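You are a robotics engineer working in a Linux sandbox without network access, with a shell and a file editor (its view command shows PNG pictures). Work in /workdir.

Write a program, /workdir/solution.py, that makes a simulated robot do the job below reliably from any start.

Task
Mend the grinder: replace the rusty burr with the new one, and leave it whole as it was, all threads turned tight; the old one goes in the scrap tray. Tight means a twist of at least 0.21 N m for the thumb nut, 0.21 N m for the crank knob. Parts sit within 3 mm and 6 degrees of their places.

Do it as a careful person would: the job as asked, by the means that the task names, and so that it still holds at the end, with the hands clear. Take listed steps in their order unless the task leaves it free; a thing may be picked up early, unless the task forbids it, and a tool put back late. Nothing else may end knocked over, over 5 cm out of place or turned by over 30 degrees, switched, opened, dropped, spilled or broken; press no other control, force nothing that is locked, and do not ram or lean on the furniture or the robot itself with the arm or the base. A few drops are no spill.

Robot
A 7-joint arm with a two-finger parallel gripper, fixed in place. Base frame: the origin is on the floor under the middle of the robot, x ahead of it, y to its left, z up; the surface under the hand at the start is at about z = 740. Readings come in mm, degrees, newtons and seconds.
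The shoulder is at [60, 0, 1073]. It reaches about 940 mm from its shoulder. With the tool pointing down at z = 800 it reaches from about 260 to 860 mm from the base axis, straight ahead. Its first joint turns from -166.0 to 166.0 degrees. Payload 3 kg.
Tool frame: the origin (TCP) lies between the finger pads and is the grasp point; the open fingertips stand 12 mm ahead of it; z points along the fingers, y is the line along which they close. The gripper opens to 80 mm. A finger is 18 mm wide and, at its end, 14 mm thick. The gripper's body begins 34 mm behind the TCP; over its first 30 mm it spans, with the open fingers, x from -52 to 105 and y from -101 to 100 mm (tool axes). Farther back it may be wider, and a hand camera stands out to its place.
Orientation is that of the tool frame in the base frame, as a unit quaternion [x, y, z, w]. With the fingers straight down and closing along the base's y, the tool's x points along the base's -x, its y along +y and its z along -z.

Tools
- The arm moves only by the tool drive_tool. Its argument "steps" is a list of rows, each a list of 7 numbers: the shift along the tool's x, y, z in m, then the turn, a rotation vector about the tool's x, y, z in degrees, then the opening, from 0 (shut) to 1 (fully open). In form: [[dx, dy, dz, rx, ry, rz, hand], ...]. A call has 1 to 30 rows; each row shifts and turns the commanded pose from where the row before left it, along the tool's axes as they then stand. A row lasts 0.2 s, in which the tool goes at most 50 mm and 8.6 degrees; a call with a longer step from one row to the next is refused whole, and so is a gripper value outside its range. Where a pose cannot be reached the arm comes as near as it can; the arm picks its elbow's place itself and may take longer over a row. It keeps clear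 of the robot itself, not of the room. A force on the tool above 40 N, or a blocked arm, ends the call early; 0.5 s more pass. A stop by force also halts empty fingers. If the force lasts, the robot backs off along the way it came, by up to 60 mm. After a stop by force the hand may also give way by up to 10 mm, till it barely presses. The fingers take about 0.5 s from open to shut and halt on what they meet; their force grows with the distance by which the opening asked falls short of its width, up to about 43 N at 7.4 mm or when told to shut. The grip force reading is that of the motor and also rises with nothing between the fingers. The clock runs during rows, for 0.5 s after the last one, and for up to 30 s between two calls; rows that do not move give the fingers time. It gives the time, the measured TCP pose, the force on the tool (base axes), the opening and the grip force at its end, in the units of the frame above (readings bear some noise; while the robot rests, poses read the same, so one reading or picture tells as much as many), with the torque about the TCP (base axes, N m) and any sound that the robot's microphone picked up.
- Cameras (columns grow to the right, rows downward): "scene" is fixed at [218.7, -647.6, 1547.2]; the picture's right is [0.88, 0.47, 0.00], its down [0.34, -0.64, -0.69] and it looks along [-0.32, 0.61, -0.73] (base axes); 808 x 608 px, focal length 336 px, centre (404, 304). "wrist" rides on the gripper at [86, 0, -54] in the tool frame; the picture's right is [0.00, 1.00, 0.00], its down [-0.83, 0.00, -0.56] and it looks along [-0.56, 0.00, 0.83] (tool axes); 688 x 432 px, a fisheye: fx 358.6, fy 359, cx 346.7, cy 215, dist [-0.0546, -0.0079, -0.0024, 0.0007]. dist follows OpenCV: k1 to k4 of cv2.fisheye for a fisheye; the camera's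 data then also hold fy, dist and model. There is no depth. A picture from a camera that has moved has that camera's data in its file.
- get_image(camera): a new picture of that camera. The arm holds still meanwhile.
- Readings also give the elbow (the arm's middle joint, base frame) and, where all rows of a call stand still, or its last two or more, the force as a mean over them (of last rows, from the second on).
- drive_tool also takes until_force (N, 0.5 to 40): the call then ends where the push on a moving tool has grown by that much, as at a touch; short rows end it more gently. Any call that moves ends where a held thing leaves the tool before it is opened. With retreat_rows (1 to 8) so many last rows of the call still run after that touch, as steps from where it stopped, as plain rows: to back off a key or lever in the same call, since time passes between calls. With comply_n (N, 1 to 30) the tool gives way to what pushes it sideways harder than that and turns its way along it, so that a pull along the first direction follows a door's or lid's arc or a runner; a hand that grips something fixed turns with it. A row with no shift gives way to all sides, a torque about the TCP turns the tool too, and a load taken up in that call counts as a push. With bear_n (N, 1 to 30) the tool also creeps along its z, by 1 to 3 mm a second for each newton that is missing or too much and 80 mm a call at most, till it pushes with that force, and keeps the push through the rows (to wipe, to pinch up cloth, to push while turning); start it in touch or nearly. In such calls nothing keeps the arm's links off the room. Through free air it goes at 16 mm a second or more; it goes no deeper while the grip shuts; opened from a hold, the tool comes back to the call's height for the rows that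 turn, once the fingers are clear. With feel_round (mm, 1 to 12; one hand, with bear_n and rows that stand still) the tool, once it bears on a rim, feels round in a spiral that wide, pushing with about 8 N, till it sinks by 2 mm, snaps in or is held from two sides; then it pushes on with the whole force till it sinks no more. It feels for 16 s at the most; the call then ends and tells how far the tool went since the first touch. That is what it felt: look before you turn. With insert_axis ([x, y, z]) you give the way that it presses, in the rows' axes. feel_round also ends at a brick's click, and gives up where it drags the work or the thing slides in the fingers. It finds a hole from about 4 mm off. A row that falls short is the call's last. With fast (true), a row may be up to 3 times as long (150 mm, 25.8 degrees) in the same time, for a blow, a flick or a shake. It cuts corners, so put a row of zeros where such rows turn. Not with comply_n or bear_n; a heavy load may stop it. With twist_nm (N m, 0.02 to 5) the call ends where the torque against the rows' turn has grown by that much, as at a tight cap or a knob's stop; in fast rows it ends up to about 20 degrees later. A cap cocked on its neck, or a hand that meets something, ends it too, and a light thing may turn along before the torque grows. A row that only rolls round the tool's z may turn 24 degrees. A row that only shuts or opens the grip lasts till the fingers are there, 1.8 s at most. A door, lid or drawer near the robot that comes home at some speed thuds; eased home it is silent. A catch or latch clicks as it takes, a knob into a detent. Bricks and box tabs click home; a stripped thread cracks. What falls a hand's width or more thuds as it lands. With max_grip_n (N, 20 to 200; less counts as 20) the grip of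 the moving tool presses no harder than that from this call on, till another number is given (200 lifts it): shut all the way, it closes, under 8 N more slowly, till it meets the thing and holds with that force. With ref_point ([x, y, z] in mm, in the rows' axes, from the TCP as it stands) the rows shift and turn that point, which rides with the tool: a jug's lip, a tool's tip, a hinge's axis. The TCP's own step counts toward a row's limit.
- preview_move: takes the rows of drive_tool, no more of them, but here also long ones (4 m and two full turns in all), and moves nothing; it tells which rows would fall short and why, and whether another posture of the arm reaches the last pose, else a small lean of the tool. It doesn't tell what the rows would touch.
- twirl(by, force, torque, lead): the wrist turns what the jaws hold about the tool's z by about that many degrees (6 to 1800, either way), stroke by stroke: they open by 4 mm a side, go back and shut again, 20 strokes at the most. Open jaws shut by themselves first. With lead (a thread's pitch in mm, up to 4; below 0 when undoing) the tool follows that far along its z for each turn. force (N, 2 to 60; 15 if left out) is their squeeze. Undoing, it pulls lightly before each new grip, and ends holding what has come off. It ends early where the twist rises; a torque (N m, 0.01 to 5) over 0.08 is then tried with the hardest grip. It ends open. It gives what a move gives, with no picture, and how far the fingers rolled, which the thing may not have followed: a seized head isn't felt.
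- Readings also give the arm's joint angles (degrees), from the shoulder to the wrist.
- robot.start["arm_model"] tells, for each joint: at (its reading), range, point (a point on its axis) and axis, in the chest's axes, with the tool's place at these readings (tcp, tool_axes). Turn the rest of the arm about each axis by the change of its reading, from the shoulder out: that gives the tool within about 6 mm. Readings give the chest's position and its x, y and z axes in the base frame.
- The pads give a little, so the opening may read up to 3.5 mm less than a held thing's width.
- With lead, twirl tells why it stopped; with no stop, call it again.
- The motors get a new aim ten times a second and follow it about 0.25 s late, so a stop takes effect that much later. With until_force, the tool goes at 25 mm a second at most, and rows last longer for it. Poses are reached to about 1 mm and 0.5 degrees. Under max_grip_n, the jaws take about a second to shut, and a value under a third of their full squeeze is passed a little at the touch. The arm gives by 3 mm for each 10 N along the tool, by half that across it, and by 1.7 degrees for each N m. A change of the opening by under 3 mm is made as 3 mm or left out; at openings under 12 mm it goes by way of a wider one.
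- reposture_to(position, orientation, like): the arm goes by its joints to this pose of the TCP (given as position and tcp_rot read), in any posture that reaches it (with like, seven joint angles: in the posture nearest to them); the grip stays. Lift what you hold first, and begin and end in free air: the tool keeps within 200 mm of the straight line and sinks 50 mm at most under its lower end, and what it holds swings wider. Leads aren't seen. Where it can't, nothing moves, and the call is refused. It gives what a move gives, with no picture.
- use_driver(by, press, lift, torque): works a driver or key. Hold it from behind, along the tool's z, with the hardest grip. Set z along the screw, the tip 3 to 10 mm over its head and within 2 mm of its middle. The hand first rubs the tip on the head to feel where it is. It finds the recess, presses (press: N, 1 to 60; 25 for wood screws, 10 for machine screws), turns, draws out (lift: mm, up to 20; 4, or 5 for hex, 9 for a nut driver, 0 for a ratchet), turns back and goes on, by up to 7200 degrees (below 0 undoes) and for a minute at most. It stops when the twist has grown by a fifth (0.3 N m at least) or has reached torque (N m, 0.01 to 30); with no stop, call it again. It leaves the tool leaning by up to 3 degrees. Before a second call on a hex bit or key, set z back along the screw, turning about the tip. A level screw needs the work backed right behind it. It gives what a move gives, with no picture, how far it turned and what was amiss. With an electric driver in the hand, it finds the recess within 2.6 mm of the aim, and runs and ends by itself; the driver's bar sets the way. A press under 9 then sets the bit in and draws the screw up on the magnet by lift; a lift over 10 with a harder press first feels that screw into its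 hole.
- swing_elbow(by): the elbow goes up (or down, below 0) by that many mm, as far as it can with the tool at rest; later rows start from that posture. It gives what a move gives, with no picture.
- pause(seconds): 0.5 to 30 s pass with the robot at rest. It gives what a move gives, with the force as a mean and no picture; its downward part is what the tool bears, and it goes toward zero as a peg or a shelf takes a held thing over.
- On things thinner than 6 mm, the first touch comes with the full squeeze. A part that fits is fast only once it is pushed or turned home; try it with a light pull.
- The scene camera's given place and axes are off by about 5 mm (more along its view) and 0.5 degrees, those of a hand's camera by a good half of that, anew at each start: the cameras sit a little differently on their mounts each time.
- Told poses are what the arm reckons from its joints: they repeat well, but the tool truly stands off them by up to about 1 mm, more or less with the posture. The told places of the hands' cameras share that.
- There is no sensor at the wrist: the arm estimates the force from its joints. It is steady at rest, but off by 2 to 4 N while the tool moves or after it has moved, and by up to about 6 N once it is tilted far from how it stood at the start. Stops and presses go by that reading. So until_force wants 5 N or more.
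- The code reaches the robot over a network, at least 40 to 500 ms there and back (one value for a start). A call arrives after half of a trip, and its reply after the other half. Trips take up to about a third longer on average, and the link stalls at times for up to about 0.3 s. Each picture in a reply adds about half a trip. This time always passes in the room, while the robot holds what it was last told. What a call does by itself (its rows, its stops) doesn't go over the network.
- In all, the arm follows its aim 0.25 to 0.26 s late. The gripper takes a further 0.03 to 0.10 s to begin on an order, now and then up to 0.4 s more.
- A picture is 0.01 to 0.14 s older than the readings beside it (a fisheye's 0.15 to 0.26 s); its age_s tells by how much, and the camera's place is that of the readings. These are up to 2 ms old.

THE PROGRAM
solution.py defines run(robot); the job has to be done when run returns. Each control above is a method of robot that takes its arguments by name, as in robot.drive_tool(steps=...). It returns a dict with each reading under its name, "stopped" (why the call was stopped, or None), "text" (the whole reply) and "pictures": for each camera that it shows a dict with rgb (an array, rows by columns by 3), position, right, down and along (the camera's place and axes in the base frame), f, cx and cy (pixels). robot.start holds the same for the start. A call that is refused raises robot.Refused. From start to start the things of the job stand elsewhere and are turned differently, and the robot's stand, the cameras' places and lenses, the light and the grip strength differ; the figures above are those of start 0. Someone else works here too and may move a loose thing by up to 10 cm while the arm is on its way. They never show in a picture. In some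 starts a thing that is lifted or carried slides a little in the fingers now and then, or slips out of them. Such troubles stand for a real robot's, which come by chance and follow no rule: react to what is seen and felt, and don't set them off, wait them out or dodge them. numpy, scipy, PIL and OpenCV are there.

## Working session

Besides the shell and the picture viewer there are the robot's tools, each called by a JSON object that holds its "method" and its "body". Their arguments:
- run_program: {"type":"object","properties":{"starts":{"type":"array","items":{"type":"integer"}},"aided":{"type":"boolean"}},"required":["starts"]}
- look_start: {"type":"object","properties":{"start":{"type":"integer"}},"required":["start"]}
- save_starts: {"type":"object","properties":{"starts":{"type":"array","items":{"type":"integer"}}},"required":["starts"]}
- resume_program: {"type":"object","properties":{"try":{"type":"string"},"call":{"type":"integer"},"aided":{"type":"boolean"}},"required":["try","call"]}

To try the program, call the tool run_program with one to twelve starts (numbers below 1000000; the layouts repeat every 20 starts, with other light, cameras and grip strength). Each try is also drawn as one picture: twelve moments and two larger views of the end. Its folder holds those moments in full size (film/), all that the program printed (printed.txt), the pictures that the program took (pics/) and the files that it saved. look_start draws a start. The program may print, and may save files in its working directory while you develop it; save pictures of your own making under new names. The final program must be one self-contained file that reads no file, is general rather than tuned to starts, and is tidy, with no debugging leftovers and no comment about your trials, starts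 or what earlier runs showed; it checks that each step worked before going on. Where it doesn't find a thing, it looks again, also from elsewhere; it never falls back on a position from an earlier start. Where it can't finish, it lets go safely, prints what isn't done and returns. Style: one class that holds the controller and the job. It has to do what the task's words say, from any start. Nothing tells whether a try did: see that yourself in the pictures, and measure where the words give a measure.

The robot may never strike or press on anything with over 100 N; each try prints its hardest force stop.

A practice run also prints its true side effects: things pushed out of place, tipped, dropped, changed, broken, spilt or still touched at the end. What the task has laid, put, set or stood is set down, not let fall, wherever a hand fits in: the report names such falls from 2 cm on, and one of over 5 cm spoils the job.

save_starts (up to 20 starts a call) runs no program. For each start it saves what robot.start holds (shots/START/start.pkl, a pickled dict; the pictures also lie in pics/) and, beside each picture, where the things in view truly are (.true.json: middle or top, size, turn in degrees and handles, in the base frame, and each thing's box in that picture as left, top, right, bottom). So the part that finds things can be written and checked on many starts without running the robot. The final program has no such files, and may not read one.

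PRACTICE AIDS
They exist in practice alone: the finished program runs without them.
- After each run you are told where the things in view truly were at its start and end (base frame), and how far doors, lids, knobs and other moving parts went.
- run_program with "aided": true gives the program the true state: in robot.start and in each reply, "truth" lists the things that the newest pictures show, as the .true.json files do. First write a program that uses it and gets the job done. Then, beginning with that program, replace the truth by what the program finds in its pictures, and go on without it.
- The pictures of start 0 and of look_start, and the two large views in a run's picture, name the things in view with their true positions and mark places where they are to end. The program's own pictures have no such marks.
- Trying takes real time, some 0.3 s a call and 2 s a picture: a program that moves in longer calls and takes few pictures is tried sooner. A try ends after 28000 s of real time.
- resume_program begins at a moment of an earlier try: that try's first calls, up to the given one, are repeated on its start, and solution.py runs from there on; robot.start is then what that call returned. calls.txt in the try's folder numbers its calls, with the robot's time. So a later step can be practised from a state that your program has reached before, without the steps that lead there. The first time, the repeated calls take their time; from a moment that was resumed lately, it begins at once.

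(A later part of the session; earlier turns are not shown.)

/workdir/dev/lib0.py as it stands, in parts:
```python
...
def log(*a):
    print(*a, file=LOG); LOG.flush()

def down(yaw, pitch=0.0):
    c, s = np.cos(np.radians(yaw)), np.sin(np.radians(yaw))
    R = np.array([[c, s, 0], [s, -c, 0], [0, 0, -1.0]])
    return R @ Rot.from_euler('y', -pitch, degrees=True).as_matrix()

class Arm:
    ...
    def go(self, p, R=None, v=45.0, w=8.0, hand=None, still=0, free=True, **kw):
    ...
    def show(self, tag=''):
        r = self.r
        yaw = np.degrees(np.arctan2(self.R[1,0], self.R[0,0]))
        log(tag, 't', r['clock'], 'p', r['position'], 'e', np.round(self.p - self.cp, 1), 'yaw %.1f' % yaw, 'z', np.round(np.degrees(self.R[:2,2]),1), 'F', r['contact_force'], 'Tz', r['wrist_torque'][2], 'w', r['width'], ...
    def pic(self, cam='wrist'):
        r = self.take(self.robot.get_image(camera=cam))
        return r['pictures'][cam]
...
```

View /workdir/dev/a.png

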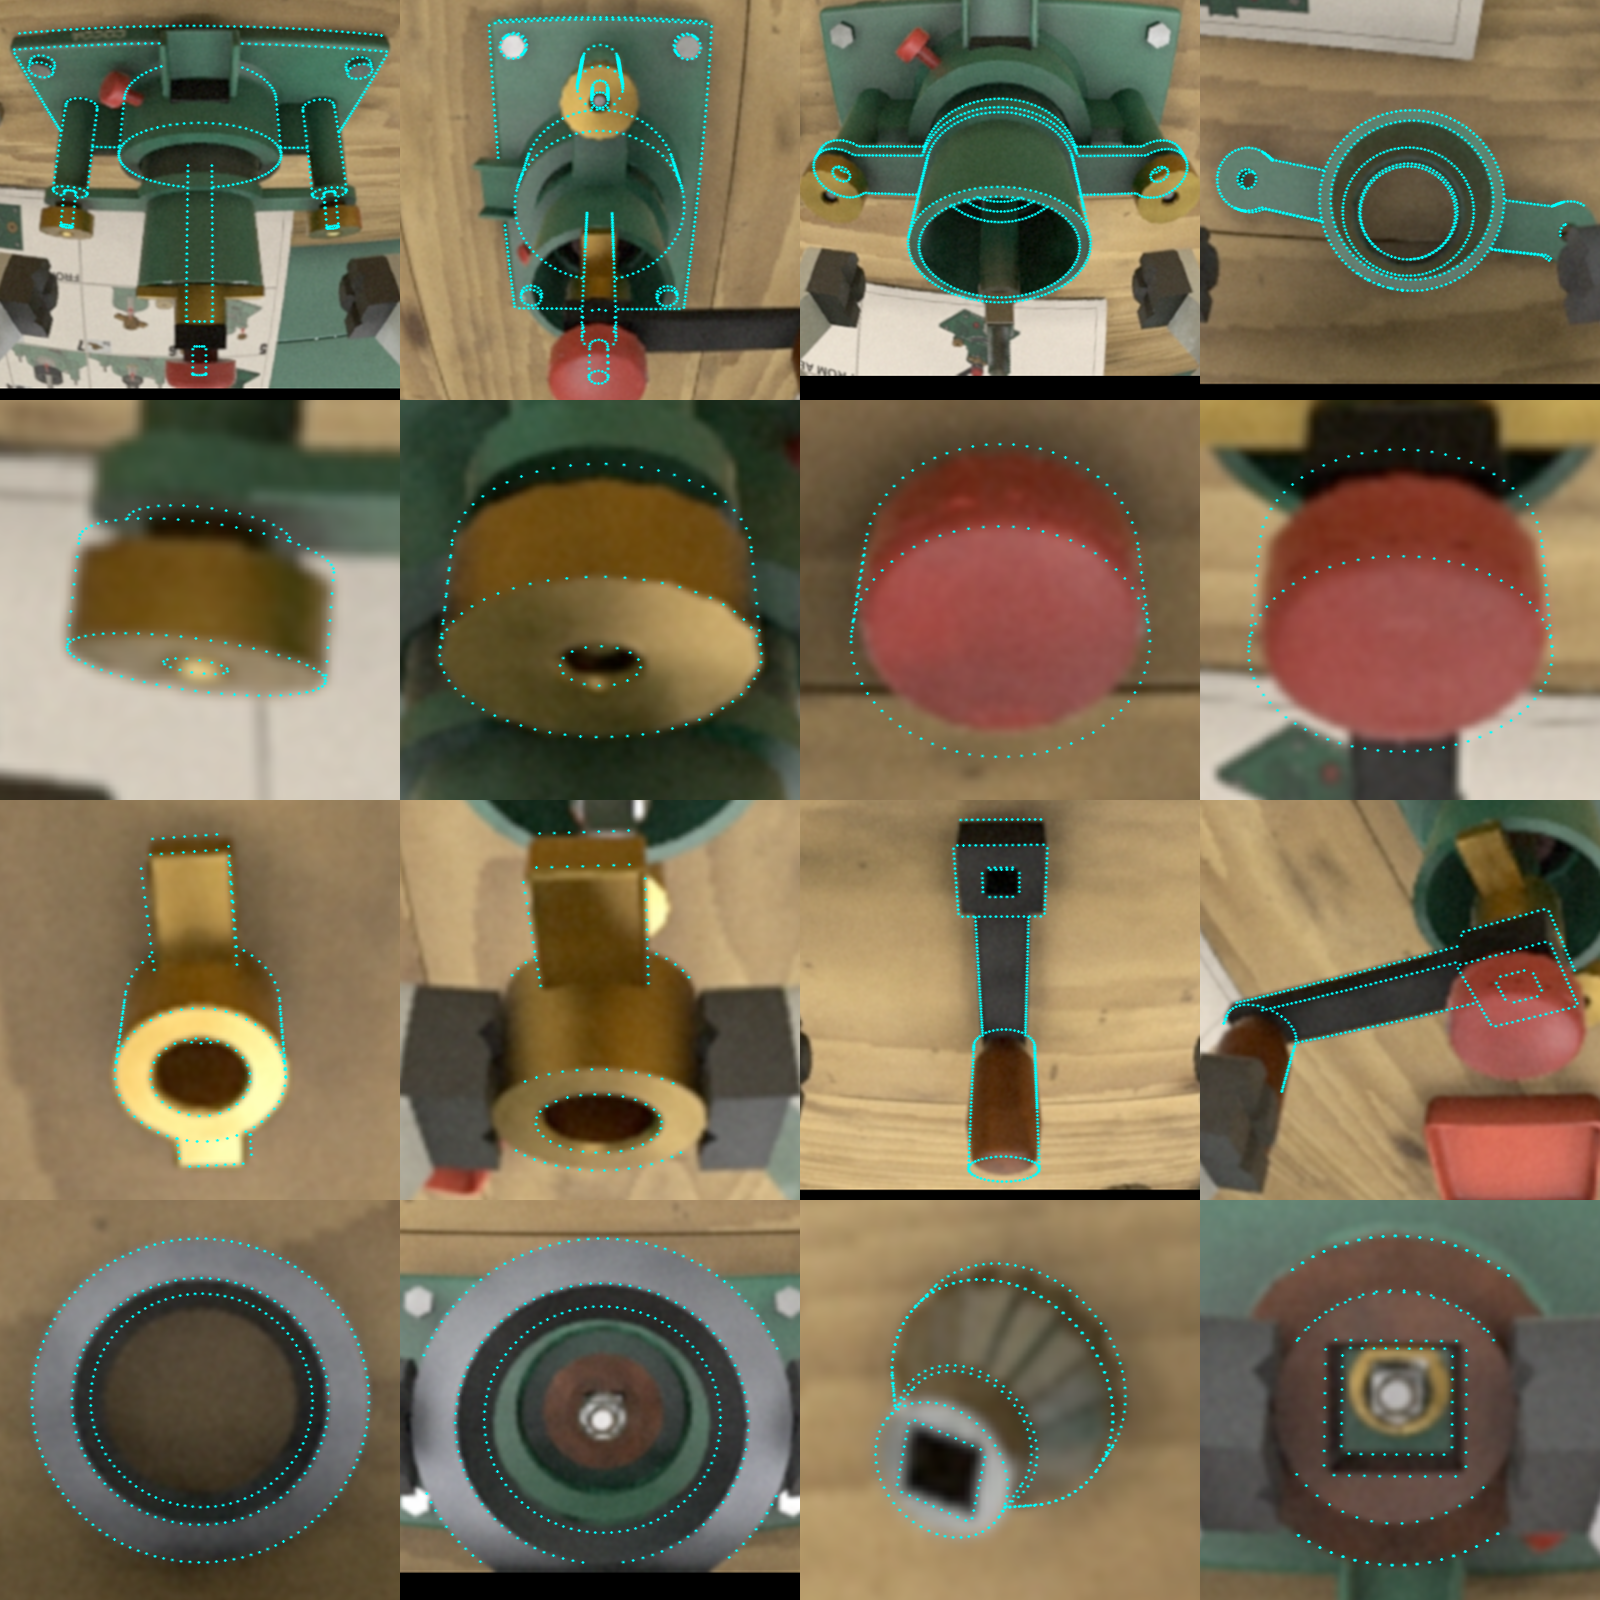

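```bash
cd /workdir; cat > dev/e5.py <<'EOF'
def run(robot):
    a = Arm(robot)
    H = a.T['grinder hopper']; c = np.array(H['centre']); yaw = H['yaw']
    u = np.array([np.cos(np.radians(yaw)), np.sin(np.radians(yaw)), 0]); v = np.array([-u[1], u[0], 0])
    G = lambda x, y, z: np.array([c[0], c[1], 0]) + x*u + y*v + np.array([0, 0, z])
    D = {}
    def shot(tag, p, R):
        a.go(p, R, still=3); a.show(tag); log(a.r['joint angles']); D[tag] = (a.pic(), a.p, a.R, a.r['joint angles'])
    az = np.degrees(np.arctan2(a.p[1], a.p[0] - 60))
    shot('find', [60 + 450 * np.cos(np.radians(az)), 450 * np.sin(np.radians(az)), 1120], down(az - 180))
    shot('s0', G(0, -200, 1080), down(yaw - 90))
    shot('s1', G(0, -70, 1080), down(yaw - 180))
    for h in (-180, -90, 0, 80):
        R = down(yaw + h)
        shot('c%d' % h, G(0, 0, 990) - R[:, 0] * 10, R)
        shot('d%d' % h, G(0, 0, 945) + R[:, 0] * 45, R)
    shot('s2', G(0, -70, 1080), down(yaw))
    B = np.array(a.T['new burr']['centre'])
    a.go([B[0], B[1], 960], down(yaw - 90))
    shot('b', np.array([B[0], B[1], 900]) - 10 * v, down(yaw - 90))
    a.go([B[0], B[1], 960])
    a.go(G(0, -50, 960), down(yaw - 165))
    a.go(G(0, -50, 960), down(yaw - 180, -55)); log(a.r['joint angles'])
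    shot('t', G(0, -30, 960), down(yaw + 105, -55))
    a.pic('scene')
    pickle.dump((D, a.T), open('D.pkl', 'wb'))
EOF
cat dev/lib0.py dev/e5.py > solution.py
```

```text
(no output)
```

{"method": "run_program", "body": {"starts": [0,1,3,4,5,9,11,13,16,17,18,19], "aided": true}}

```text
start 0: the program ran to its end; ended at 47 s after 33 calls; force stops 0; side effects: none; picture: runs/015_start0/film.png
truly, at the start (base frame, mm): new burr middle [660.0, 313.0, 755.0], turned -158.0 degrees; ring burr middle [550.0, 409.0, 787.0], turned -45.0 degrees; grinder hopper middle [550.0, 409.0, 822.0], turned -45.0 degrees; bearing bridge middle [550.0, 409.0, 854.0], turned -45.0 degrees; grinder crank middle [578.0, 437.0, 890.0], turned -45.0 degrees; thumb nut middle [503.0, 455.0, 814.0], turned -45.0 degrees; thumb nut middle [597.0, 362.0, 814.0], turned -45.0 degrees; crank knob middle [550.0, 409.0, 884.0], turned -45.0 degrees; scrap tray top [424.0, 678.0, 744.0], turned -153.0 degrees; scrap tray middle [424.0, 678.0, 752.0], turned -63.0 degrees
truly, at the end (base frame, mm): new burr middle [660.0, 313.0, 755.0], turned -158.0 degrees; ring burr middle [550.0, 409.0, 787.0], turned -45.0 degrees; grinder hopper middle [550.0, 409.0, 822.0], turned -45.0 degrees; bearing bridge middle [550.0, 409.0, 854.0], turned -45.0 degrees; grinder crank middle [578.0, 437.0, 890.0], turned -45.0 degrees; thumb nut middle [503.0, 455.0, 814.0], turned -45.0 degrees; thumb nut middle [597.0, 362.0, 814.0], turned -45.0 degrees; crank knob middle [550.0, 409.0, 884.0], turned -45.0 degrees; rusty burr middle [550.0, 409.0, 793.0], turned -45.0 degrees; scrap tray top [424.0, 678.0, 744.0], turned -153.0 degrees; leaflet middle [829.0, 509.0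, 873.0], turned -51.0 degrees; scrap tray middle [424.0, 678.0, 752.0], turned -63.0 degrees

start 1: the program ran to its end; ended at 47 s after 33 calls; force stops 0; side effects: none; picture: runs/015_start1/film.png
truly, at the start (base frame, mm): new burr middle [329.0, -315.0, 755.0], turned 147.0 degrees; ring burr middle [373.0, -444.0, 787.0], turned -135.0 degrees; grinder hopper middle [373.0, -444.0, 822.0], turned -135.0 degrees; bearing bridge middle [373.0, -444.0, 854.0], turned -135.0 degrees; grinder crank middle [401.0, -472.0, 890.0], turned -135.0 degrees; thumb nut middle [420.0, -397.0, 814.0], turned -135.0 degrees; thumb nut middle [327.0, -491.0, 814.0], turned -135.0 degrees; crank knob middle [373.0, -444.0, 884.0], turned -135.0 degrees; scrap tray top [491.0, -238.0, 744.0], turned 112.0 degrees; scrap tray middle [491.0, -238.0, 752.0], turned -158.0 degrees
truly, at the end (base frame, mm): new burr middle [329.0, -315.0, 755.0], turned 147.0 degrees; ring burr middle [373.0, -444.0, 787.0], turned -135.0 degrees; grinder hopper middle [373.0, -444.0, 822.0], turned -135.0 degrees; bearing bridge middle [373.0, -444.0, 854.0], turned -135.0 degrees; grinder crank middle [401.0, -472.0, 890.0], turned -135.0 degrees; thumb nut middle [420.0, -397.0, 814.0], turned -135.0 degrees; thumb nut middle [327.0, -491.0, 814.0], turned -135.0 degrees; crank knob middle [373.0, -444.0, 884.0], turned -135.0 degrees; rusty burr middle [373.0, -444.0, 793.0], turned -135.0 degrees; scrap tray top [491.0, -238.0, 744.0], turned 112.0 degrees; scrap tray middle [491.0, -238.0, 752.0], turned -158.0 degrees; leaflet middle [666.0, -614.0, 873.0], turned -126.0 degrees

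start 3: the program ran to its end; ended at 57 s after 33 calls; force stops 0; side effects: none; picture: runs/015_start3/film.png
truly, at the start (base frame, mm): new burr middle [673.0, 205.0, 755.0], turned 9.0 degrees; ring burr middle [585.0, 373.0, 787.0], turned -45.0 degrees; grinder hopper middle [585.0, 373.0, 822.0], turned -45.0 degrees; bearing bridge middle [585.0, 374.0, 854.0], turned -45.0 degrees; grinder crank middle [613.0, 401.0, 890.0], turned -45.0 degrees; thumb nut middle [539.0, 420.0, 814.0], turned -45.0 degrees; thumb nut middle [632.0, 327.0, 814.0], turned -45.0 degrees; crank knob middle [585.0, 373.0, 884.0], turned -45.0 degrees; rusty burr middle [585.0, 373.0, 793.0], turned -45.0 degrees; scrap tray top [645.0, 526.0, 744.0], turned -60.0 degrees
truly, at the end (base frame, mm): new burr middle [673.0, 205.0, 755.0], turned 9.0 degrees; ring burr middle [585.0, 373.0, 787.0], turned -45.0 degrees; grinder hopper middle [585.0, 373.0, 822.0], turned -45.0 degrees; bearing bridge middle [585.0, 374.0, 854.0], turned -45.0 degrees; grinder crank middle [613.0, 401.0, 890.0], turned -45.0 degrees; thumb nut middle [539.0, 420.0, 814.0], turned -45.0 degrees; thumb nut middle [632.0, 327.0, 814.0], turned -45.0 degrees; crank knob middle [585.0, 373.0, 884.0], turned -45.0 degrees; rusty burr middle [585.0, 373.0, 793.0], turned -45.0 degrees; scrap tray top [645.0, 526.0, 744.0], turned -60.0 degrees; scrap tray middle [645.0, 526.0, 752.0], turned 30.0 degrees; leaflet middle [832.0, 629.0, 873.0], turned -45.0 degrees

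start 4: the program ran to its end; ended at 49 s after 33 calls; force stops 0; side effects: none; picture: runs/015_start4/film.png
truly, at the start (base frame, mm): new burr middle [761.0, 347.0, 755.0], turned 138.0 degrees; ring burr middle [585.0, 303.0, 787.0], turned -45.0 degrees; grinder hopper middle [585.0, 303.0, 822.0], turned -45.0 degrees; bearing bridge middle [586.0, 303.0, 854.0], turned -45.0 degrees; grinder crank middle [613.0, 331.0, 890.0], turned -45.0 degrees; thumb nut middle [539.0, 349.0, 814.0], turned -45.0 degrees; thumb nut middle [632.0, 256.0, 814.0], turned -45.0 degrees; crank knob middle [585.0, 303.0, 884.0], turned -45.0 degrees; scrap tray top [434.0, 441.0, 744.0], turned -171.0 degrees; scrap tray middle [434.0, 441.0, 752.0], turned -81.0 degrees
truly, at the end (base frame, mm): new burr middle [761.0, 347.0, 755.0], turned 138.0 degrees; ring burr middle [585.0, 303.0, 787.0], turned -45.0 degrees; grinder hopper middle [585.0, 303.0, 822.0], turned -45.0 degrees; bearing bridge middle [586.0, 303.0, 854.0], turned -45.0 degrees; grinder crank middle [613.0, 331.0, 890.0], turned -45.0 degrees; thumb nut middle [539.0, 349.0, 814.0], turned -45.0 degrees; thumb nut middle [632.0, 256.0, 814.0], turned -45.0 degrees; crank knob middle [585.0, 303.0, 884.0], turned -45.0 degrees; rusty burr middle [585.0, 303.0, 793.0], turned -45.0 degrees; scrap tray top [434.0, 441.0, 744.0], turned -171.0 degrees; scrap tray middle [434.0, 441.0, 752.0], turned -81.0 degrees; leaflet middle [820.0, 536.0, 873.0], turned -52.0 degrees

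start 5: the program ran to its end; ended at 57 s after 33 calls; force stops 0; side effects: none; picture: runs/015_start5/film.png
truly, at the start (base frame, mm): new burr middle [392.0, -187.0, 755.0], turned 34.0 degrees; ring burr middle [578.0, -100.0, 787.0], turned -90.0 degrees; grinder hopper middle [578.0, -100.0, 822.0], turned -90.0 degrees; bearing bridge middle [578.0, -100.0, 854.0], turned -90.0 degrees; grinder crank middle [617.0, -100.0, 890.0], turned -90.0 degrees; thumb nut middle [578.0, -34.0, 814.0], turned -90.0 degrees; thumb nut middle [578.0, -166.0, 814.0], turned -90.0 degrees; crank knob middle [578.0, -100.0, 884.0], turned -90.0 degrees; scrap tray top [552.0, 211.0, 744.0], turned -167.0 degrees; scrap tray middle [552.0, 211.0, 752.0], turned -77.0 degrees
truly, at the end (base frame, mm): new burr middle [392.0, -187.0, 755.0], turned 34.0 degrees; ring burr middle [578.0, -100.0, 787.0], turned -90.0 degrees; grinder hopper middle [578.0, -100.0, 822.0], turned -90.0 degrees; bearing bridge middle [578.0, -100.0, 854.0], turned -90.0 degrees; grinder crank middle [617.0, -100.0, 890.0], turned -90.0 degrees; thumb nut middle [578.0, -34.0, 814.0], turned -90.0 degrees; thumb nut middle [578.0, -166.0, 814.0], turned -90.0 degrees; crank knob middle [578.0, -100.0, 884.0], turned -90.0 degrees; rusty burr middle [578.0, -100.0, 793.0], turned -90.0 degrees; scrap tray top [552.0, 211.0, 744.0], turned -167.0 degrees; leaflet middle [869.0, 39.0, 873.0], turned -93.0 degrees; scrap tray middle [552.0, 211.0, 752.0], turned -77.0 degrees

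start 9: the program ran to its end; ended at 46 s after 33 calls; force stops 0; side effects: none; picture: runs/015_start9/film.png
truly, at the start (base frame, mm): new burr middle [341.0, 651.0, 755.0], turned 160.0 degrees; ring burr middle [200.0, 578.0, 787.0], turned 0.0 degrees; grinder hopper middle [200.0, 578.0, 822.0], turned 0.0 degrees; bearing bridge middle [200.0, 578.0, 854.0], turned 0.0 degrees; grinder crank middle [200.0, 618.0, 890.0], turned 0.0 degrees; thumb nut middle [134.0, 578.0, 814.0], turned 0.0 degrees; thumb nut middle [266.0, 578.0, 814.0], turned 0.0 degrees; crank knob middle [200.0, 578.0, 884.0], turned 0.0 degrees; rusty burr middle [200.0, 578.0, 793.0], turned 0.0 degrees; scrap tray top [21.0, 649.0, 744.0], turned -115.0 degrees
truly, at the end (base frame, mm): new burr middle [341.0, 651.0, 755.0], turned 160.0 degrees; ring burr middle [200.0, 578.0, 787.0], turned 0.0 degrees; grinder hopper middle [200.0, 578.0, 822.0], turned 0.0 degrees; bearing bridge middle [200.0, 578.0, 854.0], turned 0.0 degrees; grinder crank middle [200.0, 618.0, 890.0], turned 0.0 degrees; thumb nut middle [134.0, 578.0, 814.0], turned 0.0 degrees; thumb nut middle [266.0, 578.0, 814.0], turned 0.0 degrees; crank knob middle [200.0, 578.0, 884.0], turned 0.0 degrees; rusty burr middle [200.0, 578.0, 793.0], turned 0.0 degrees; scrap tray top [21.0, 649.0, 744.0], turned -115.0 degrees; scrap tray middle [21.0, 649.0, 752.0], turned -25.0 degrees; leaflet middle [83.0, 886.0, 873.0], turned -3.0 degrees

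start 11: the program ran to its end; ended at 50 s after 33 calls; force stops 0; side effects: none; picture: runs/015_start11/film.png
truly, at the start (base frame, mm): new burr middle [792.0, 258.0, 755.0], turned 52.0 degrees; ring burr middle [515.0, 373.0, 787.0], turned -45.0 degrees; grinder hopper middle [515.0, 373.0, 822.0], turned -45.0 degrees; bearing bridge middle [515.0, 373.0, 854.0], turned -45.0 degrees; grinder crank middle [543.0, 401.0, 890.0], turned -45.0 degrees; thumb nut middle [468.0, 420.0, 814.0], turned -45.0 degrees; thumb nut middle [561.0, 327.0, 814.0], turned -45.0 degrees; crank knob middle [515.0, 373.0, 884.0], turned -45.0 degrees; scrap tray top [325.0, 569.0, 744.0], turned -169.0 degrees
truly, at the end (base frame, mm): new burr middle [792.0, 258.0, 755.0], turned 52.0 degrees; ring burr middle [515.0, 373.0, 787.0], turned -45.0 degrees; grinder hopper middle [515.0, 373.0, 822.0], turned -45.0 degrees; bearing bridge middle [515.0, 373.0, 854.0], turned -45.0 degrees; grinder crank middle [543.0, 401.0, 890.0], turned -45.0 degrees; thumb nut middle [468.0, 420.0, 814.0], turned -45.0 degrees; thumb nut middle [561.0, 327.0, 814.0], turned -45.0 degrees; crank knob middle [515.0, 373.0, 884.0], turned -45.0 degrees; rusty burr middle [515.0, 373.0, 793.0], turned -45.0 degrees; scrap tray top [325.0, 569.0, 744.0], turned -169.0 degrees; leaflet middle [669.0, 612.0, 873.0], turned -30.0 degrees; scrap tray middle [325.0, 569.0, 752.0], turned -79.0 degrees

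start 13: the program ran to its end; ended at 48 s after 33 calls; force stops 0; side effects: none; picture: runs/015_start13/film.png
truly, at the start (base frame, mm): new burr middle [231.0, 820.0, 755.0], turned 149.0 degrees; ring burr middle [200.0, 678.0, 787.0], turned 0.0 degrees; grinder hopper middle [200.0, 678.0, 822.0], turned 0.0 degrees; bearing bridge middle [200.0, 678.0, 854.0], turned 0.0 degrees; grinder crank middle [200.0, 717.0, 890.0], turned 0.0 degrees; thumb nut middle [134.0, 678.0, 814.0], turned 0.0 degrees; thumb nut middle [266.0, 678.0, 814.0], turned 0.0 degrees; crank knob middle [200.0, 678.0, 884.0], turned 0.0 degrees; rusty burr middle [200.0, 678.0, 793.0], turned 0.0 degrees; scrap tray top [-3.0, 724.0, 744.0], turned -51.0 degrees
truly, at the end (base frame, mm): new burr middle [231.0, 820.0, 755.0], turned 149.0 degrees; ring burr middle [200.0, 678.0, 787.0], turned 0.0 degrees; grinder hopper middle [200.0, 678.0, 822.0], turned 0.0 degrees; bearing bridge middle [200.0, 678.0, 854.0], turned 0.0 degrees; grinder crank middle [200.0, 717.0, 890.0], turned 0.0 degrees; thumb nut middle [134.0, 678.0, 814.0], turned 0.0 degrees; thumb nut middle [266.0, 678.0, 814.0], turned 0.0 degrees; crank knob middle [200.0, 678.0, 884.0], turned 0.0 degrees; rusty burr middle [200.0, 678.0, 793.0], turned 0.0 degrees; scrap tray top [-3.0, 724.0, 744.0], turned -51.0 degrees; scrap tray middle [-3.0, 724.0, 752.0], turned 39.0 degrees; leaflet middle [186.0, 1022.0, 873.0], turned 1.0 degrees

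start 16: the program ran to its end; ended at 51 s after 33 calls; force stops 0; side effects: none; picture: runs/015_start16/film.png
truly, at the start (base frame, mm): new burr middle [719.0, 386.0, 755.0], turned -63.0 degrees; ring burr middle [515.0, 515.0, 787.0], turned -45.0 degrees; grinder hopper middle [515.0, 515.0, 822.0], turned -45.0 degrees; bearing bridge middle [515.0, 515.0, 854.0], turned -45.0 degrees; grinder crank middle [543.0, 543.0, 890.0], turned -45.0 degrees; thumb nut middle [468.0, 561.0, 814.0], turned -45.0 degrees; thumb nut middle [561.0, 468.0, 814.0], turned -45.0 degrees; crank knob middle [515.0, 515.0, 884.0], turned -45.0 degrees; rusty burr middle [515.0, 515.0, 793.0], turned -45.0 degrees; scrap tray top [388.0, 619.0, 744.0], turned 138.0 degrees; scrap tray middle [388.0, 619.0, 752.0], turned -132.0 degrees
truly, at the end (base frame, mm): new burr middle [719.0, 386.0, 755.0], turned -63.0 degrees; ring burr middle [515.0, 515.0, 787.0], turned -45.0 degrees; grinder hopper middle [515.0, 515.0, 822.0], turned -45.0 degrees; bearing bridge middle [515.0, 515.0, 854.0], turned -45.0 degrees; grinder crank middle [543.0, 543.0, 890.0], turned -45.0 degrees; thumb nut middle [468.0, 561.0, 814.0], turned -45.0 degrees; thumb nut middle [561.0, 468.0, 814.0], turned -45.0 degrees; crank knob middle [515.0, 515.0, 884.0], turned -45.0 degrees; rusty burr middle [515.0, 515.0, 793.0], turned -45.0 degrees; scrap tray top [388.0, 619.0, 744.0], turned 138.0 degrees; scrap tray middle [388.0, 619.0, 752.0], turned -132.0 degrees; leaflet middle [824.0, 665.0, 873.0], turned -39.0 degrees

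start 17: the program ran to its end; ended at 48 s after 33 calls; force stops 0; side effects: none; picture: runs/015_start17/film.png
truly, at the start (base frame, mm): new burr middle [450.0, -114.0, 755.0], turned -174.0 degrees; ring burr middle [578.0, -100.0, 787.0], turned -90.0 degrees; grinder hopper middle [578.0, -100.0, 822.0], turned -90.0 degrees; bearing bridge middle [578.0, -100.0, 854.0], turned -90.0 degrees; grinder crank middle [618.0, -100.0, 890.0], turned -90.0 degrees; thumb nut middle [578.0, -34.0, 814.0], turned -90.0 degrees; thumb nut middle [578.0, -166.0, 814.0], turned -90.0 degrees; crank knob middle [578.0, -100.0, 884.0], turned -90.0 degrees; rusty burr middle [578.0, -100.0, 793.0], turned -90.0 degrees; scrap tray top [650.0, 90.0, 744.0], turned -141.0 degrees; scrap tray middle [650.0, 90.0, 752.0], turned -51.0 degrees
truly, at the end (base frame, mm): new burr middle [450.0, -114.0, 755.0], turned -174.0 degrees; ring burr middle [578.0, -100.0, 787.0], turned -90.0 degrees; grinder hopper middle [578.0, -100.0, 822.0], turned -90.0 degrees; bearing bridge middle [578.0, -100.0, 854.0], turned -90.0 degrees; grinder crank middle [618.0, -100.0, 890.0], turned -90.0 degrees; thumb nut middle [578.0, -34.0, 814.0], turned -90.0 degrees; thumb nut middle [578.0, -166.0, 814.0], turned -90.0 degrees; crank knob middle [578.0, -100.0, 884.0], turned -90.0 degrees; rusty burr middle [578.0, -100.0, 793.0], turned -90.0 degrees; scrap tray top [650.0, 90.0, 744.0], turned -141.0 degrees; scrap tray middle [650.0, 90.0, 752.0], turned -51.0 degrees; leaflet middle [905.0, -69.0, 873.0], turned -85.0 degrees

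start 18: the program ran to its end; ended at 45 s after 33 calls; force stops 0; side effects: none; picture: runs/015_start18/film.png
truly, at the start (base frame, mm): new burr middle [542.0, 595.0, 755.0], turned -134.0 degrees; ring burr middle [621.0, 480.0, 787.0], turned -45.0 degrees; grinder hopper middle [621.0, 480.0, 822.0], turned -45.0 degrees; bearing bridge middle [621.0, 480.0, 854.0], turned -45.0 degrees; grinder crank middle [649.0, 507.0, 890.0], turned -45.0 degrees; thumb nut middle [574.0, 526.0, 814.0], turned -45.0 degrees; thumb nut middle [667.0, 433.0, 814.0], turned -45.0 degrees; crank knob middle [621.0, 480.0, 884.0], turned -45.0 degrees; scrap tray top [358.0, 573.0, 744.0], turned -136.0 degrees
truly, at the end (base frame, mm): new burr middle [542.0, 595.0, 755.0], turned -134.0 degrees; ring burr middle [621.0, 480.0, 787.0], turned -45.0 degrees; grinder hopper middle [621.0, 480.0, 822.0], turned -45.0 degrees; bearing bridge middle [621.0, 480.0, 854.0], turned -45.0 degrees; grinder crank middle [649.0, 507.0, 890.0], turned -45.0 degrees; thumb nut middle [574.0, 526.0, 814.0], turned -45.0 degrees; thumb nut middle [667.0, 433.0, 814.0], turned -45.0 degrees; crank knob middle [621.0, 480.0, 884.0], turned -45.0 degrees; rusty burr middle [621.0, 480.0, 793.0], turned -45.0 degrees; scrap tray top [358.0, 573.0, 744.0], turned -136.0 degrees; leaflet middle [794.0, 713.0, 873.0], turned -45.0 degrees; scrap tray middle [358.0, 573.0, 752.0], turned -46.0 degrees

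start 19: the program ran to its end; ended at 50 s after 33 calls; force stops 0; side effects: none; picture: runs/015_start19/film.png
truly, at the start (base frame, mm): new burr middle [635.0, -363.0, 755.0], turned 127.0 degrees; ring burr middle [578.0, -150.0, 787.0], turned -90.0 degrees; grinder hopper middle [578.0, -150.0, 822.0], turned -90.0 degrees; bearing bridge middle [578.0, -150.0, 854.0], turned -90.0 degrees; grinder crank middle [617.0, -150.0, 890.0], turned -90.0 degrees; thumb nut middle [578.0, -84.0, 814.0], turned -90.0 degrees; thumb nut middle [578.0, -216.0, 814.0], turned -90.0 degrees; crank knob middle [578.0, -150.0, 884.0], turned -90.0 degrees; scrap tray top [596.0, 126.0, 744.0], turned -146.0 degrees; scrap tray middle [596.0, 126.0, 752.0], turned -56.0 degrees
truly, at the end (base frame, mm): new burr middle [635.0, -363.0, 755.0], turned 127.0 degrees; ring burr middle [578.0, -150.0, 787.0], turned -90.0 degrees; grinder hopper middle [578.0, -150.0, 822.0], turned -90.0 degrees; bearing bridge middle [578.0, -150.0, 854.0], turned -90.0 degrees; grinder crank middle [617.0, -150.0, 890.0], turned -90.0 degrees; thumb nut middle [578.0, -84.0, 814.0], turned -90.0 degrees; thumb nut middle [578.0, -216.0, 814.0], turned -90.0 degrees; crank knob middle [578.0, -150.0, 884.0], turned -90.0 degrees; rusty burr middle [578.0, -150.0, 793.0], turned -90.0 degrees; scrap tray top [596.0, 126.0, 744.0], turned -146.0 degrees; scrap tray middle [596.0, 126.0, 752.0], turned -56.0 degrees; leaflet middle [885.0, -104.0, 873.0], turned -79.0 degrees
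```

```bash
cd /workdir; grep -A3 '^b t' runs/*start18/log.txt runs/*start5/log.txt runs/*start16/log.txt runs/*start13/log.txt | cut -c1-150; tail -qn1 runs/0{15,16,17,18,19,2*}_*/log.txt
```

```text
runs/015_start18/log.txt:b t 35.6 p [534.9, 587.7, 900.7] e [-0.  -0.2  0.5] yaw -135.0 z [-0.   0.1] F [2.2, -1.1, 0.2] Tz 0.11 w 80.0 g 0.0 q7 11.4 
runs/015_start18/log.txt-[41.6, 49.4, 14.0, 70.1, -11.9, 61.8, 11.4]
runs/015_start18/log.txt-[16.1, 43.3, 15.7, 79.6, 42.1, 80.3, 58.4]
runs/015_start18/log.txt-t t 44.8 p [599.9, 458.7, 960.7] e [ 0.1 -0.1  0.5] yaw 60.5 z [23.6 40.5] F [3.4, -2.0, 0.8] Tz 0.38 w 80.0 g 0.3 q7 47.1 
--
runs/015_start5/log.txt:b t 45.2 p [381.6, -187.0, 900.7] e [-0.3  0.   0.5] yaw -179.8 z [ 0.1 -0.1] F [1.1, -1.7, -1.5] Tz -0.09 w 79.9 g 0.0 q7 -30
runs/015_start5/log.txt-[-28.8, -11.1, -1.5, 161.1, -0.6, 29.8, -30.0]
runs/015_start5/log.txt-[-37.1, 13.3, 8.5, 124.1, 45.3, 80.1, 38.1]
runs/015_start5/log.txt-t t 55.9 p [547.9, -100.6, 959.7] e [-0.1 -0.4 -0.2] yaw 15.0 z [45.3 12.5] F [1.9, -2.4, 1.1] Tz 0.29 w 79.9 g 0.1 q7 39.5 
--
runs/015_start16/log.txt:b t 40.6 p [712.4, 378.7, 899.8] e [ 0.4 -0.2 -0.2] yaw -134.8 z [-0.2 -0.1] F [-0.4, 0.2, 0.1] Tz 0.08 w 80.2 g 0.0 q7 -15.6
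runs/015_start16/log.txt-[30.9, 48.5, -1.1, 70.5, 1.0, 61.3, -15.6]
runs/015_start16/log.txt-[34.2, 29.5, 1.5, 100.6, 56.3, 73.9, 51.7]
runs/015_start16/log.txt-t t 50.5 p [494.0, 494.0, 959.5] e [ 0.2  0.2 -0.4] yaw 60.4 z [23.4 40.6] F [0.5, 0.2, 0.8] Tz -0.05 w 80.2 g 0.1 q7 33.4 
--
runs/015_start13/log.txt:b t 37.4 p [225.7, 781.8, 972.3] e [0. 0. 0.] yaw -75.4 z [-0.3  0. ] F [0.3, -1.6, -1.0] Tz 0.04 w 80.0 g 0.0 q7 -23.0 
runs/015_start13/log.txt-[72.1, 66.2, 19.5, 29.5, -17.6, 85.7, -23.0]
runs/015_start13/log.txt-[48.9, 39.7, 19.9, 86.1, 36.8, 83.6, 53.6]
runs/015_start13/log.txt-t t 47.4 p [199.2, 647.9, 960.2] e [-0.6 -0.1  0.2] yaw 104.8 z [-12.3  45.2] F [-0.5, -0.5, -2.4] Tz -0.15 w 80.0 g 0.0 q7 4
[33.7, 12.4, 7.1, 125.8, 126.4, 18.6, 39.5]
[-75.3, -1.5, 18.8, 144.4, 123.2, 26.5, 38.4]
[-11.7, 8.9, 51.6, 133.8, 131.9, 16.5, 29.0]
[51.7, 22.0, 28.6, 115.8, 106.3, 15.7, 48.8]
[48.3, 20.3, 3.2, 112.9, 140.0, 10.1, 33.4]
[-35.3, -4.1, 22.2, 147.2, 120.7, 28.0, 40.1]
[23.0, 28.4, 22.6, 104.5, 113.9, 8.1, 47.1]
[-24.4, -1.7, 4.2, 145.2, 112.3, 30.8, 42.3]
[-11.3, 19.6, 48.9, 123.1, 119.0, 11.6, 34.3]
[30.2, 7.6, -3.0, 133.3, 111.2, 28.6, 46.2]
[-28.5, -3.9, 15.3, 147.2, 120.9, 28.0, 39.5]
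[51.4, 6.6, 22.8, 135.0, 113.9, 25.8, 43.0]tail: cannot open 'runs/016_*/log.txt' for reading: No such file or directory
tail: cannot open 'runs/017_*/log.txt' for reading: No such file or directory
tail: cannot open 'runs/018_*/log.txt' for reading: No such file or directory
tail: cannot open 'runs/019_*/log.txt' for reading: No such file or directory
tail: cannot open 'runs/02*_*/log.txt' for reading: No such file or directory
```

```bash
cd /workdir && ls . src dev runs && cat src/a_head.py src/b_geom.py
```

```text
.:
dev
pics
runs
shots
solution.py
src
start0

dev:
a.png
b.png
core.py
e1.py
e2.py
e3.py
e4.py
e5.py
g1.py
g2.py
hv.py
kin.py
kin2.py
l.sh
lib0.py
m0.png
m12.png
m18.png
m6.png
mont.py
s.png
vis0.py

runs:
002_start0
003_start0
004_start0
005_start0
006_start0
007_start0
008_start0
009_start5
010_start0
011_start0
012_start0
013_start0
014_start0
015_start0
015_start1
015_start11
015_start13
015_start16
015_start17
015_start18
015_start19
015_start3
015_start4
015_start5
015_start9

src:
a_head.py
b_geom.py
d_vis.py
"""Mend the cocoa grinder: strip it, swap the cone burr, and build it up again.

Every part is a small solid model whose edges are fitted to pictures of the hand
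camera: on the grinder, on the bench and between the fingers.  The knob, crank,
bridge and nuts are gripped from above.  The shaft is longer than the fingers, so
the hopper and the burrs are gripped with the hand leaning far over.

Lengths are in mm and angles in degrees.  Poses are 4 x 4 matrices in the base
frame.  A part's origin is the middle of its foot.  The grinder's frame has its
origin on the bench under the shaft, x through the thumb nuts, y along the crank.
"""
from collections import namedtuple
from itertools import product

import cv2
import numpy as np
from scipy import ndimage
from scipy.optimize import least_squares
from scipy.spatial.transform import Rotation


# ---------------------------------------------------------------- poses

def pose(x=0.0, y=0.0, z=0.0, rx=0.0, ry=0.0, rz=0.0):
    """The pose with this shift and this rotation vector."""
    out = np.eye(4)
    out[:3, :3] = Rotation.from_rotvec([rx, ry, rz], degrees=True).as_matrix()
    out[:3, 3] = x, y, z
    return out


def between(a, b):
    """The shift and rotation vector that lead from pose a to pose b, in a's axes."""
    step = np.linalg.inv(a) @ b
    return np.r_[step[:3, 3], Rotation.from_matrix(step[:3, :3]).as_rotvec(degrees=True)]


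def blend(a, b, share):
    """The pose that lies this share of the straight way from a to b."""
    return a @ pose(*share * between(a, b))


def apply(frame, points):
    return np.asarray(points, float) @ frame[:3, :3].T + frame[:3, 3]


def raised(frame, dz):
    return pose(z=dz) @ frame


def at_height(frame, z):
    return raised(frame, z - frame[2, 3])


def yaw_of(frame):
    return np.degrees(np.arctan2(frame[1, 0], frame[0, 0]))


def tilt_of(frame):
    return np.degrees(np.arccos(np.clip(frame[2, 2], -1, 1)))


def wrap(angle, period=360.0):
    return (angle + period / 2) % period - period / 2


def hand_pose(x, y, z, heading, lean=0.0):
    """Fingers down, the camera's side toward heading, fingertips leaning that way too."""
    return pose(x, y, z, rz=heading) @ pose(rx=180) @ pose(ry=lean)


def grid(*axes):
    return np.stack(np.meshgrid(*axes, indexing="ij"), -1).reshape(-1, len(axes)).astype(float)


def span(reach, step):
    """Evenly spaced values from -reach to reach, with zero among them."""
    count = int(reach // step)
    return np.arange(-count, count + 1) * float(step)


# ---------------------------------------------------------------- solid models

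Solid = namedtuple("Solid", "is_round x y a b z0 z1")
Shape = namedtuple("Shape", "solids bores edges")


def rod(radius, z0, z1, x=0.0, y=0.0, top=None):
    """An upright cylinder, or a cone that ends in the radius top."""
    return Solid(True, x, y, radius, radius if top is None else top, z0, z1)


def slab(half_x, half_y, z0, z1, x=0.0, y=0.0):
    return Solid(False, x, y, half_x, half_y, z0, z1)


def in_solids(solids, points, grow=0.0):
    hit = np.zeros(points.shape[:-1], bool)
    for s in solids:
        x, y, z = points[..., 0] - s.x, points[..., 1] - s.y, points[..., 2]
        if s.is_round:
            within = x * x + y * y < (s.a + (s.b - s.a) * (z - s.z0) / (s.z1 - s.z0) + grow) ** 2
        else:
            within = (abs(x) < s.a + grow) & (abs(y) < s.b + grow)
        hit |= within & (z >= s.z0 - grow) & (z <= s.z1 + grow)
    return hit


def in_shape(shape, points, grow=0.0):
    return in_solids(shape.solids, points, grow) & ~in_solids(shape.bores, points, -grow)


def outline(s, z, step):
    """Points round a solid at the height z, and their outward normals."""
    if s.is_round:
        radius = s.a + (s.b - s.a) * (z - s.z0) / (s.z1 - s.z0)
        angles = np.linspace(0, 2 * np.pi, max(16, int(2 * np.pi * radius / step)), endpoint=False)
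        normals = np.c_[np.cos(angles), np.sin(angles), 0 * angles]
        return radius * normals + [s.x, s.y, z], normals
    sides = grid([-s.a, s.a], span(s.b - 0.9, min(step, s.b / 3)), [0])
    ends = grid(span(s.a - 0.9, min(step, s.a / 3)), [-s.b, s.b], [0])
    normals = np.vstack([np.sign(sides) * [1, 0, 0], np.sign(ends) * [0, 1, 0]])
    return np.vstack([sides, ends]) + [s.x, s.y, z], normals


def model(solids, bores=(), step=1.5, plain=()):
    """A shape with its edges, as rows of point, tangent and surface normal.

    Creases have a zero normal.  The other rows lie on round walls and show only
    where a wall turns away from the camera.  Plain solids get no edges.
    """
    body = Shape([*solids, *plain], bores, None)
    up = np.array([0.0, 0.0, 1.0])
    around = np.radians(np.arange(7.5, 360, 15))[:, None, None]
    rows = []
    for s in [*solids, *bores]:
        for z in (s.z0, s.z1):
            points, normals = outline(s, z, step)
            filled = in_shape(body, points + 0.3 * (np.cos(around) * normals + np.sin(around) * up)).mean(0)
            crease = (abs(filled - 0.5) > 0.05) & (abs(filled - 0.5) < 0.45)
            rows.append(np.c_[points, np.cross(up, normals), 0 * normals][crease])
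    for s in (s for s in solids if s.is_round):
        slope = (s.b - s.a) / (s.z1 - s.z0)
        for z in np.arange(s.z0 + step / 2, s.z1, step):
            points, normals = outline(s, z, (s.a + slope * (z - s.z0)) / 8)
            bare = ~in_shape(body, points + 0.3 * normals)
            rows.append(np.c_[points, up + slope * normals, normals - slope * up][bare])
    return body._replace(edges=np.vstack(rows))
```

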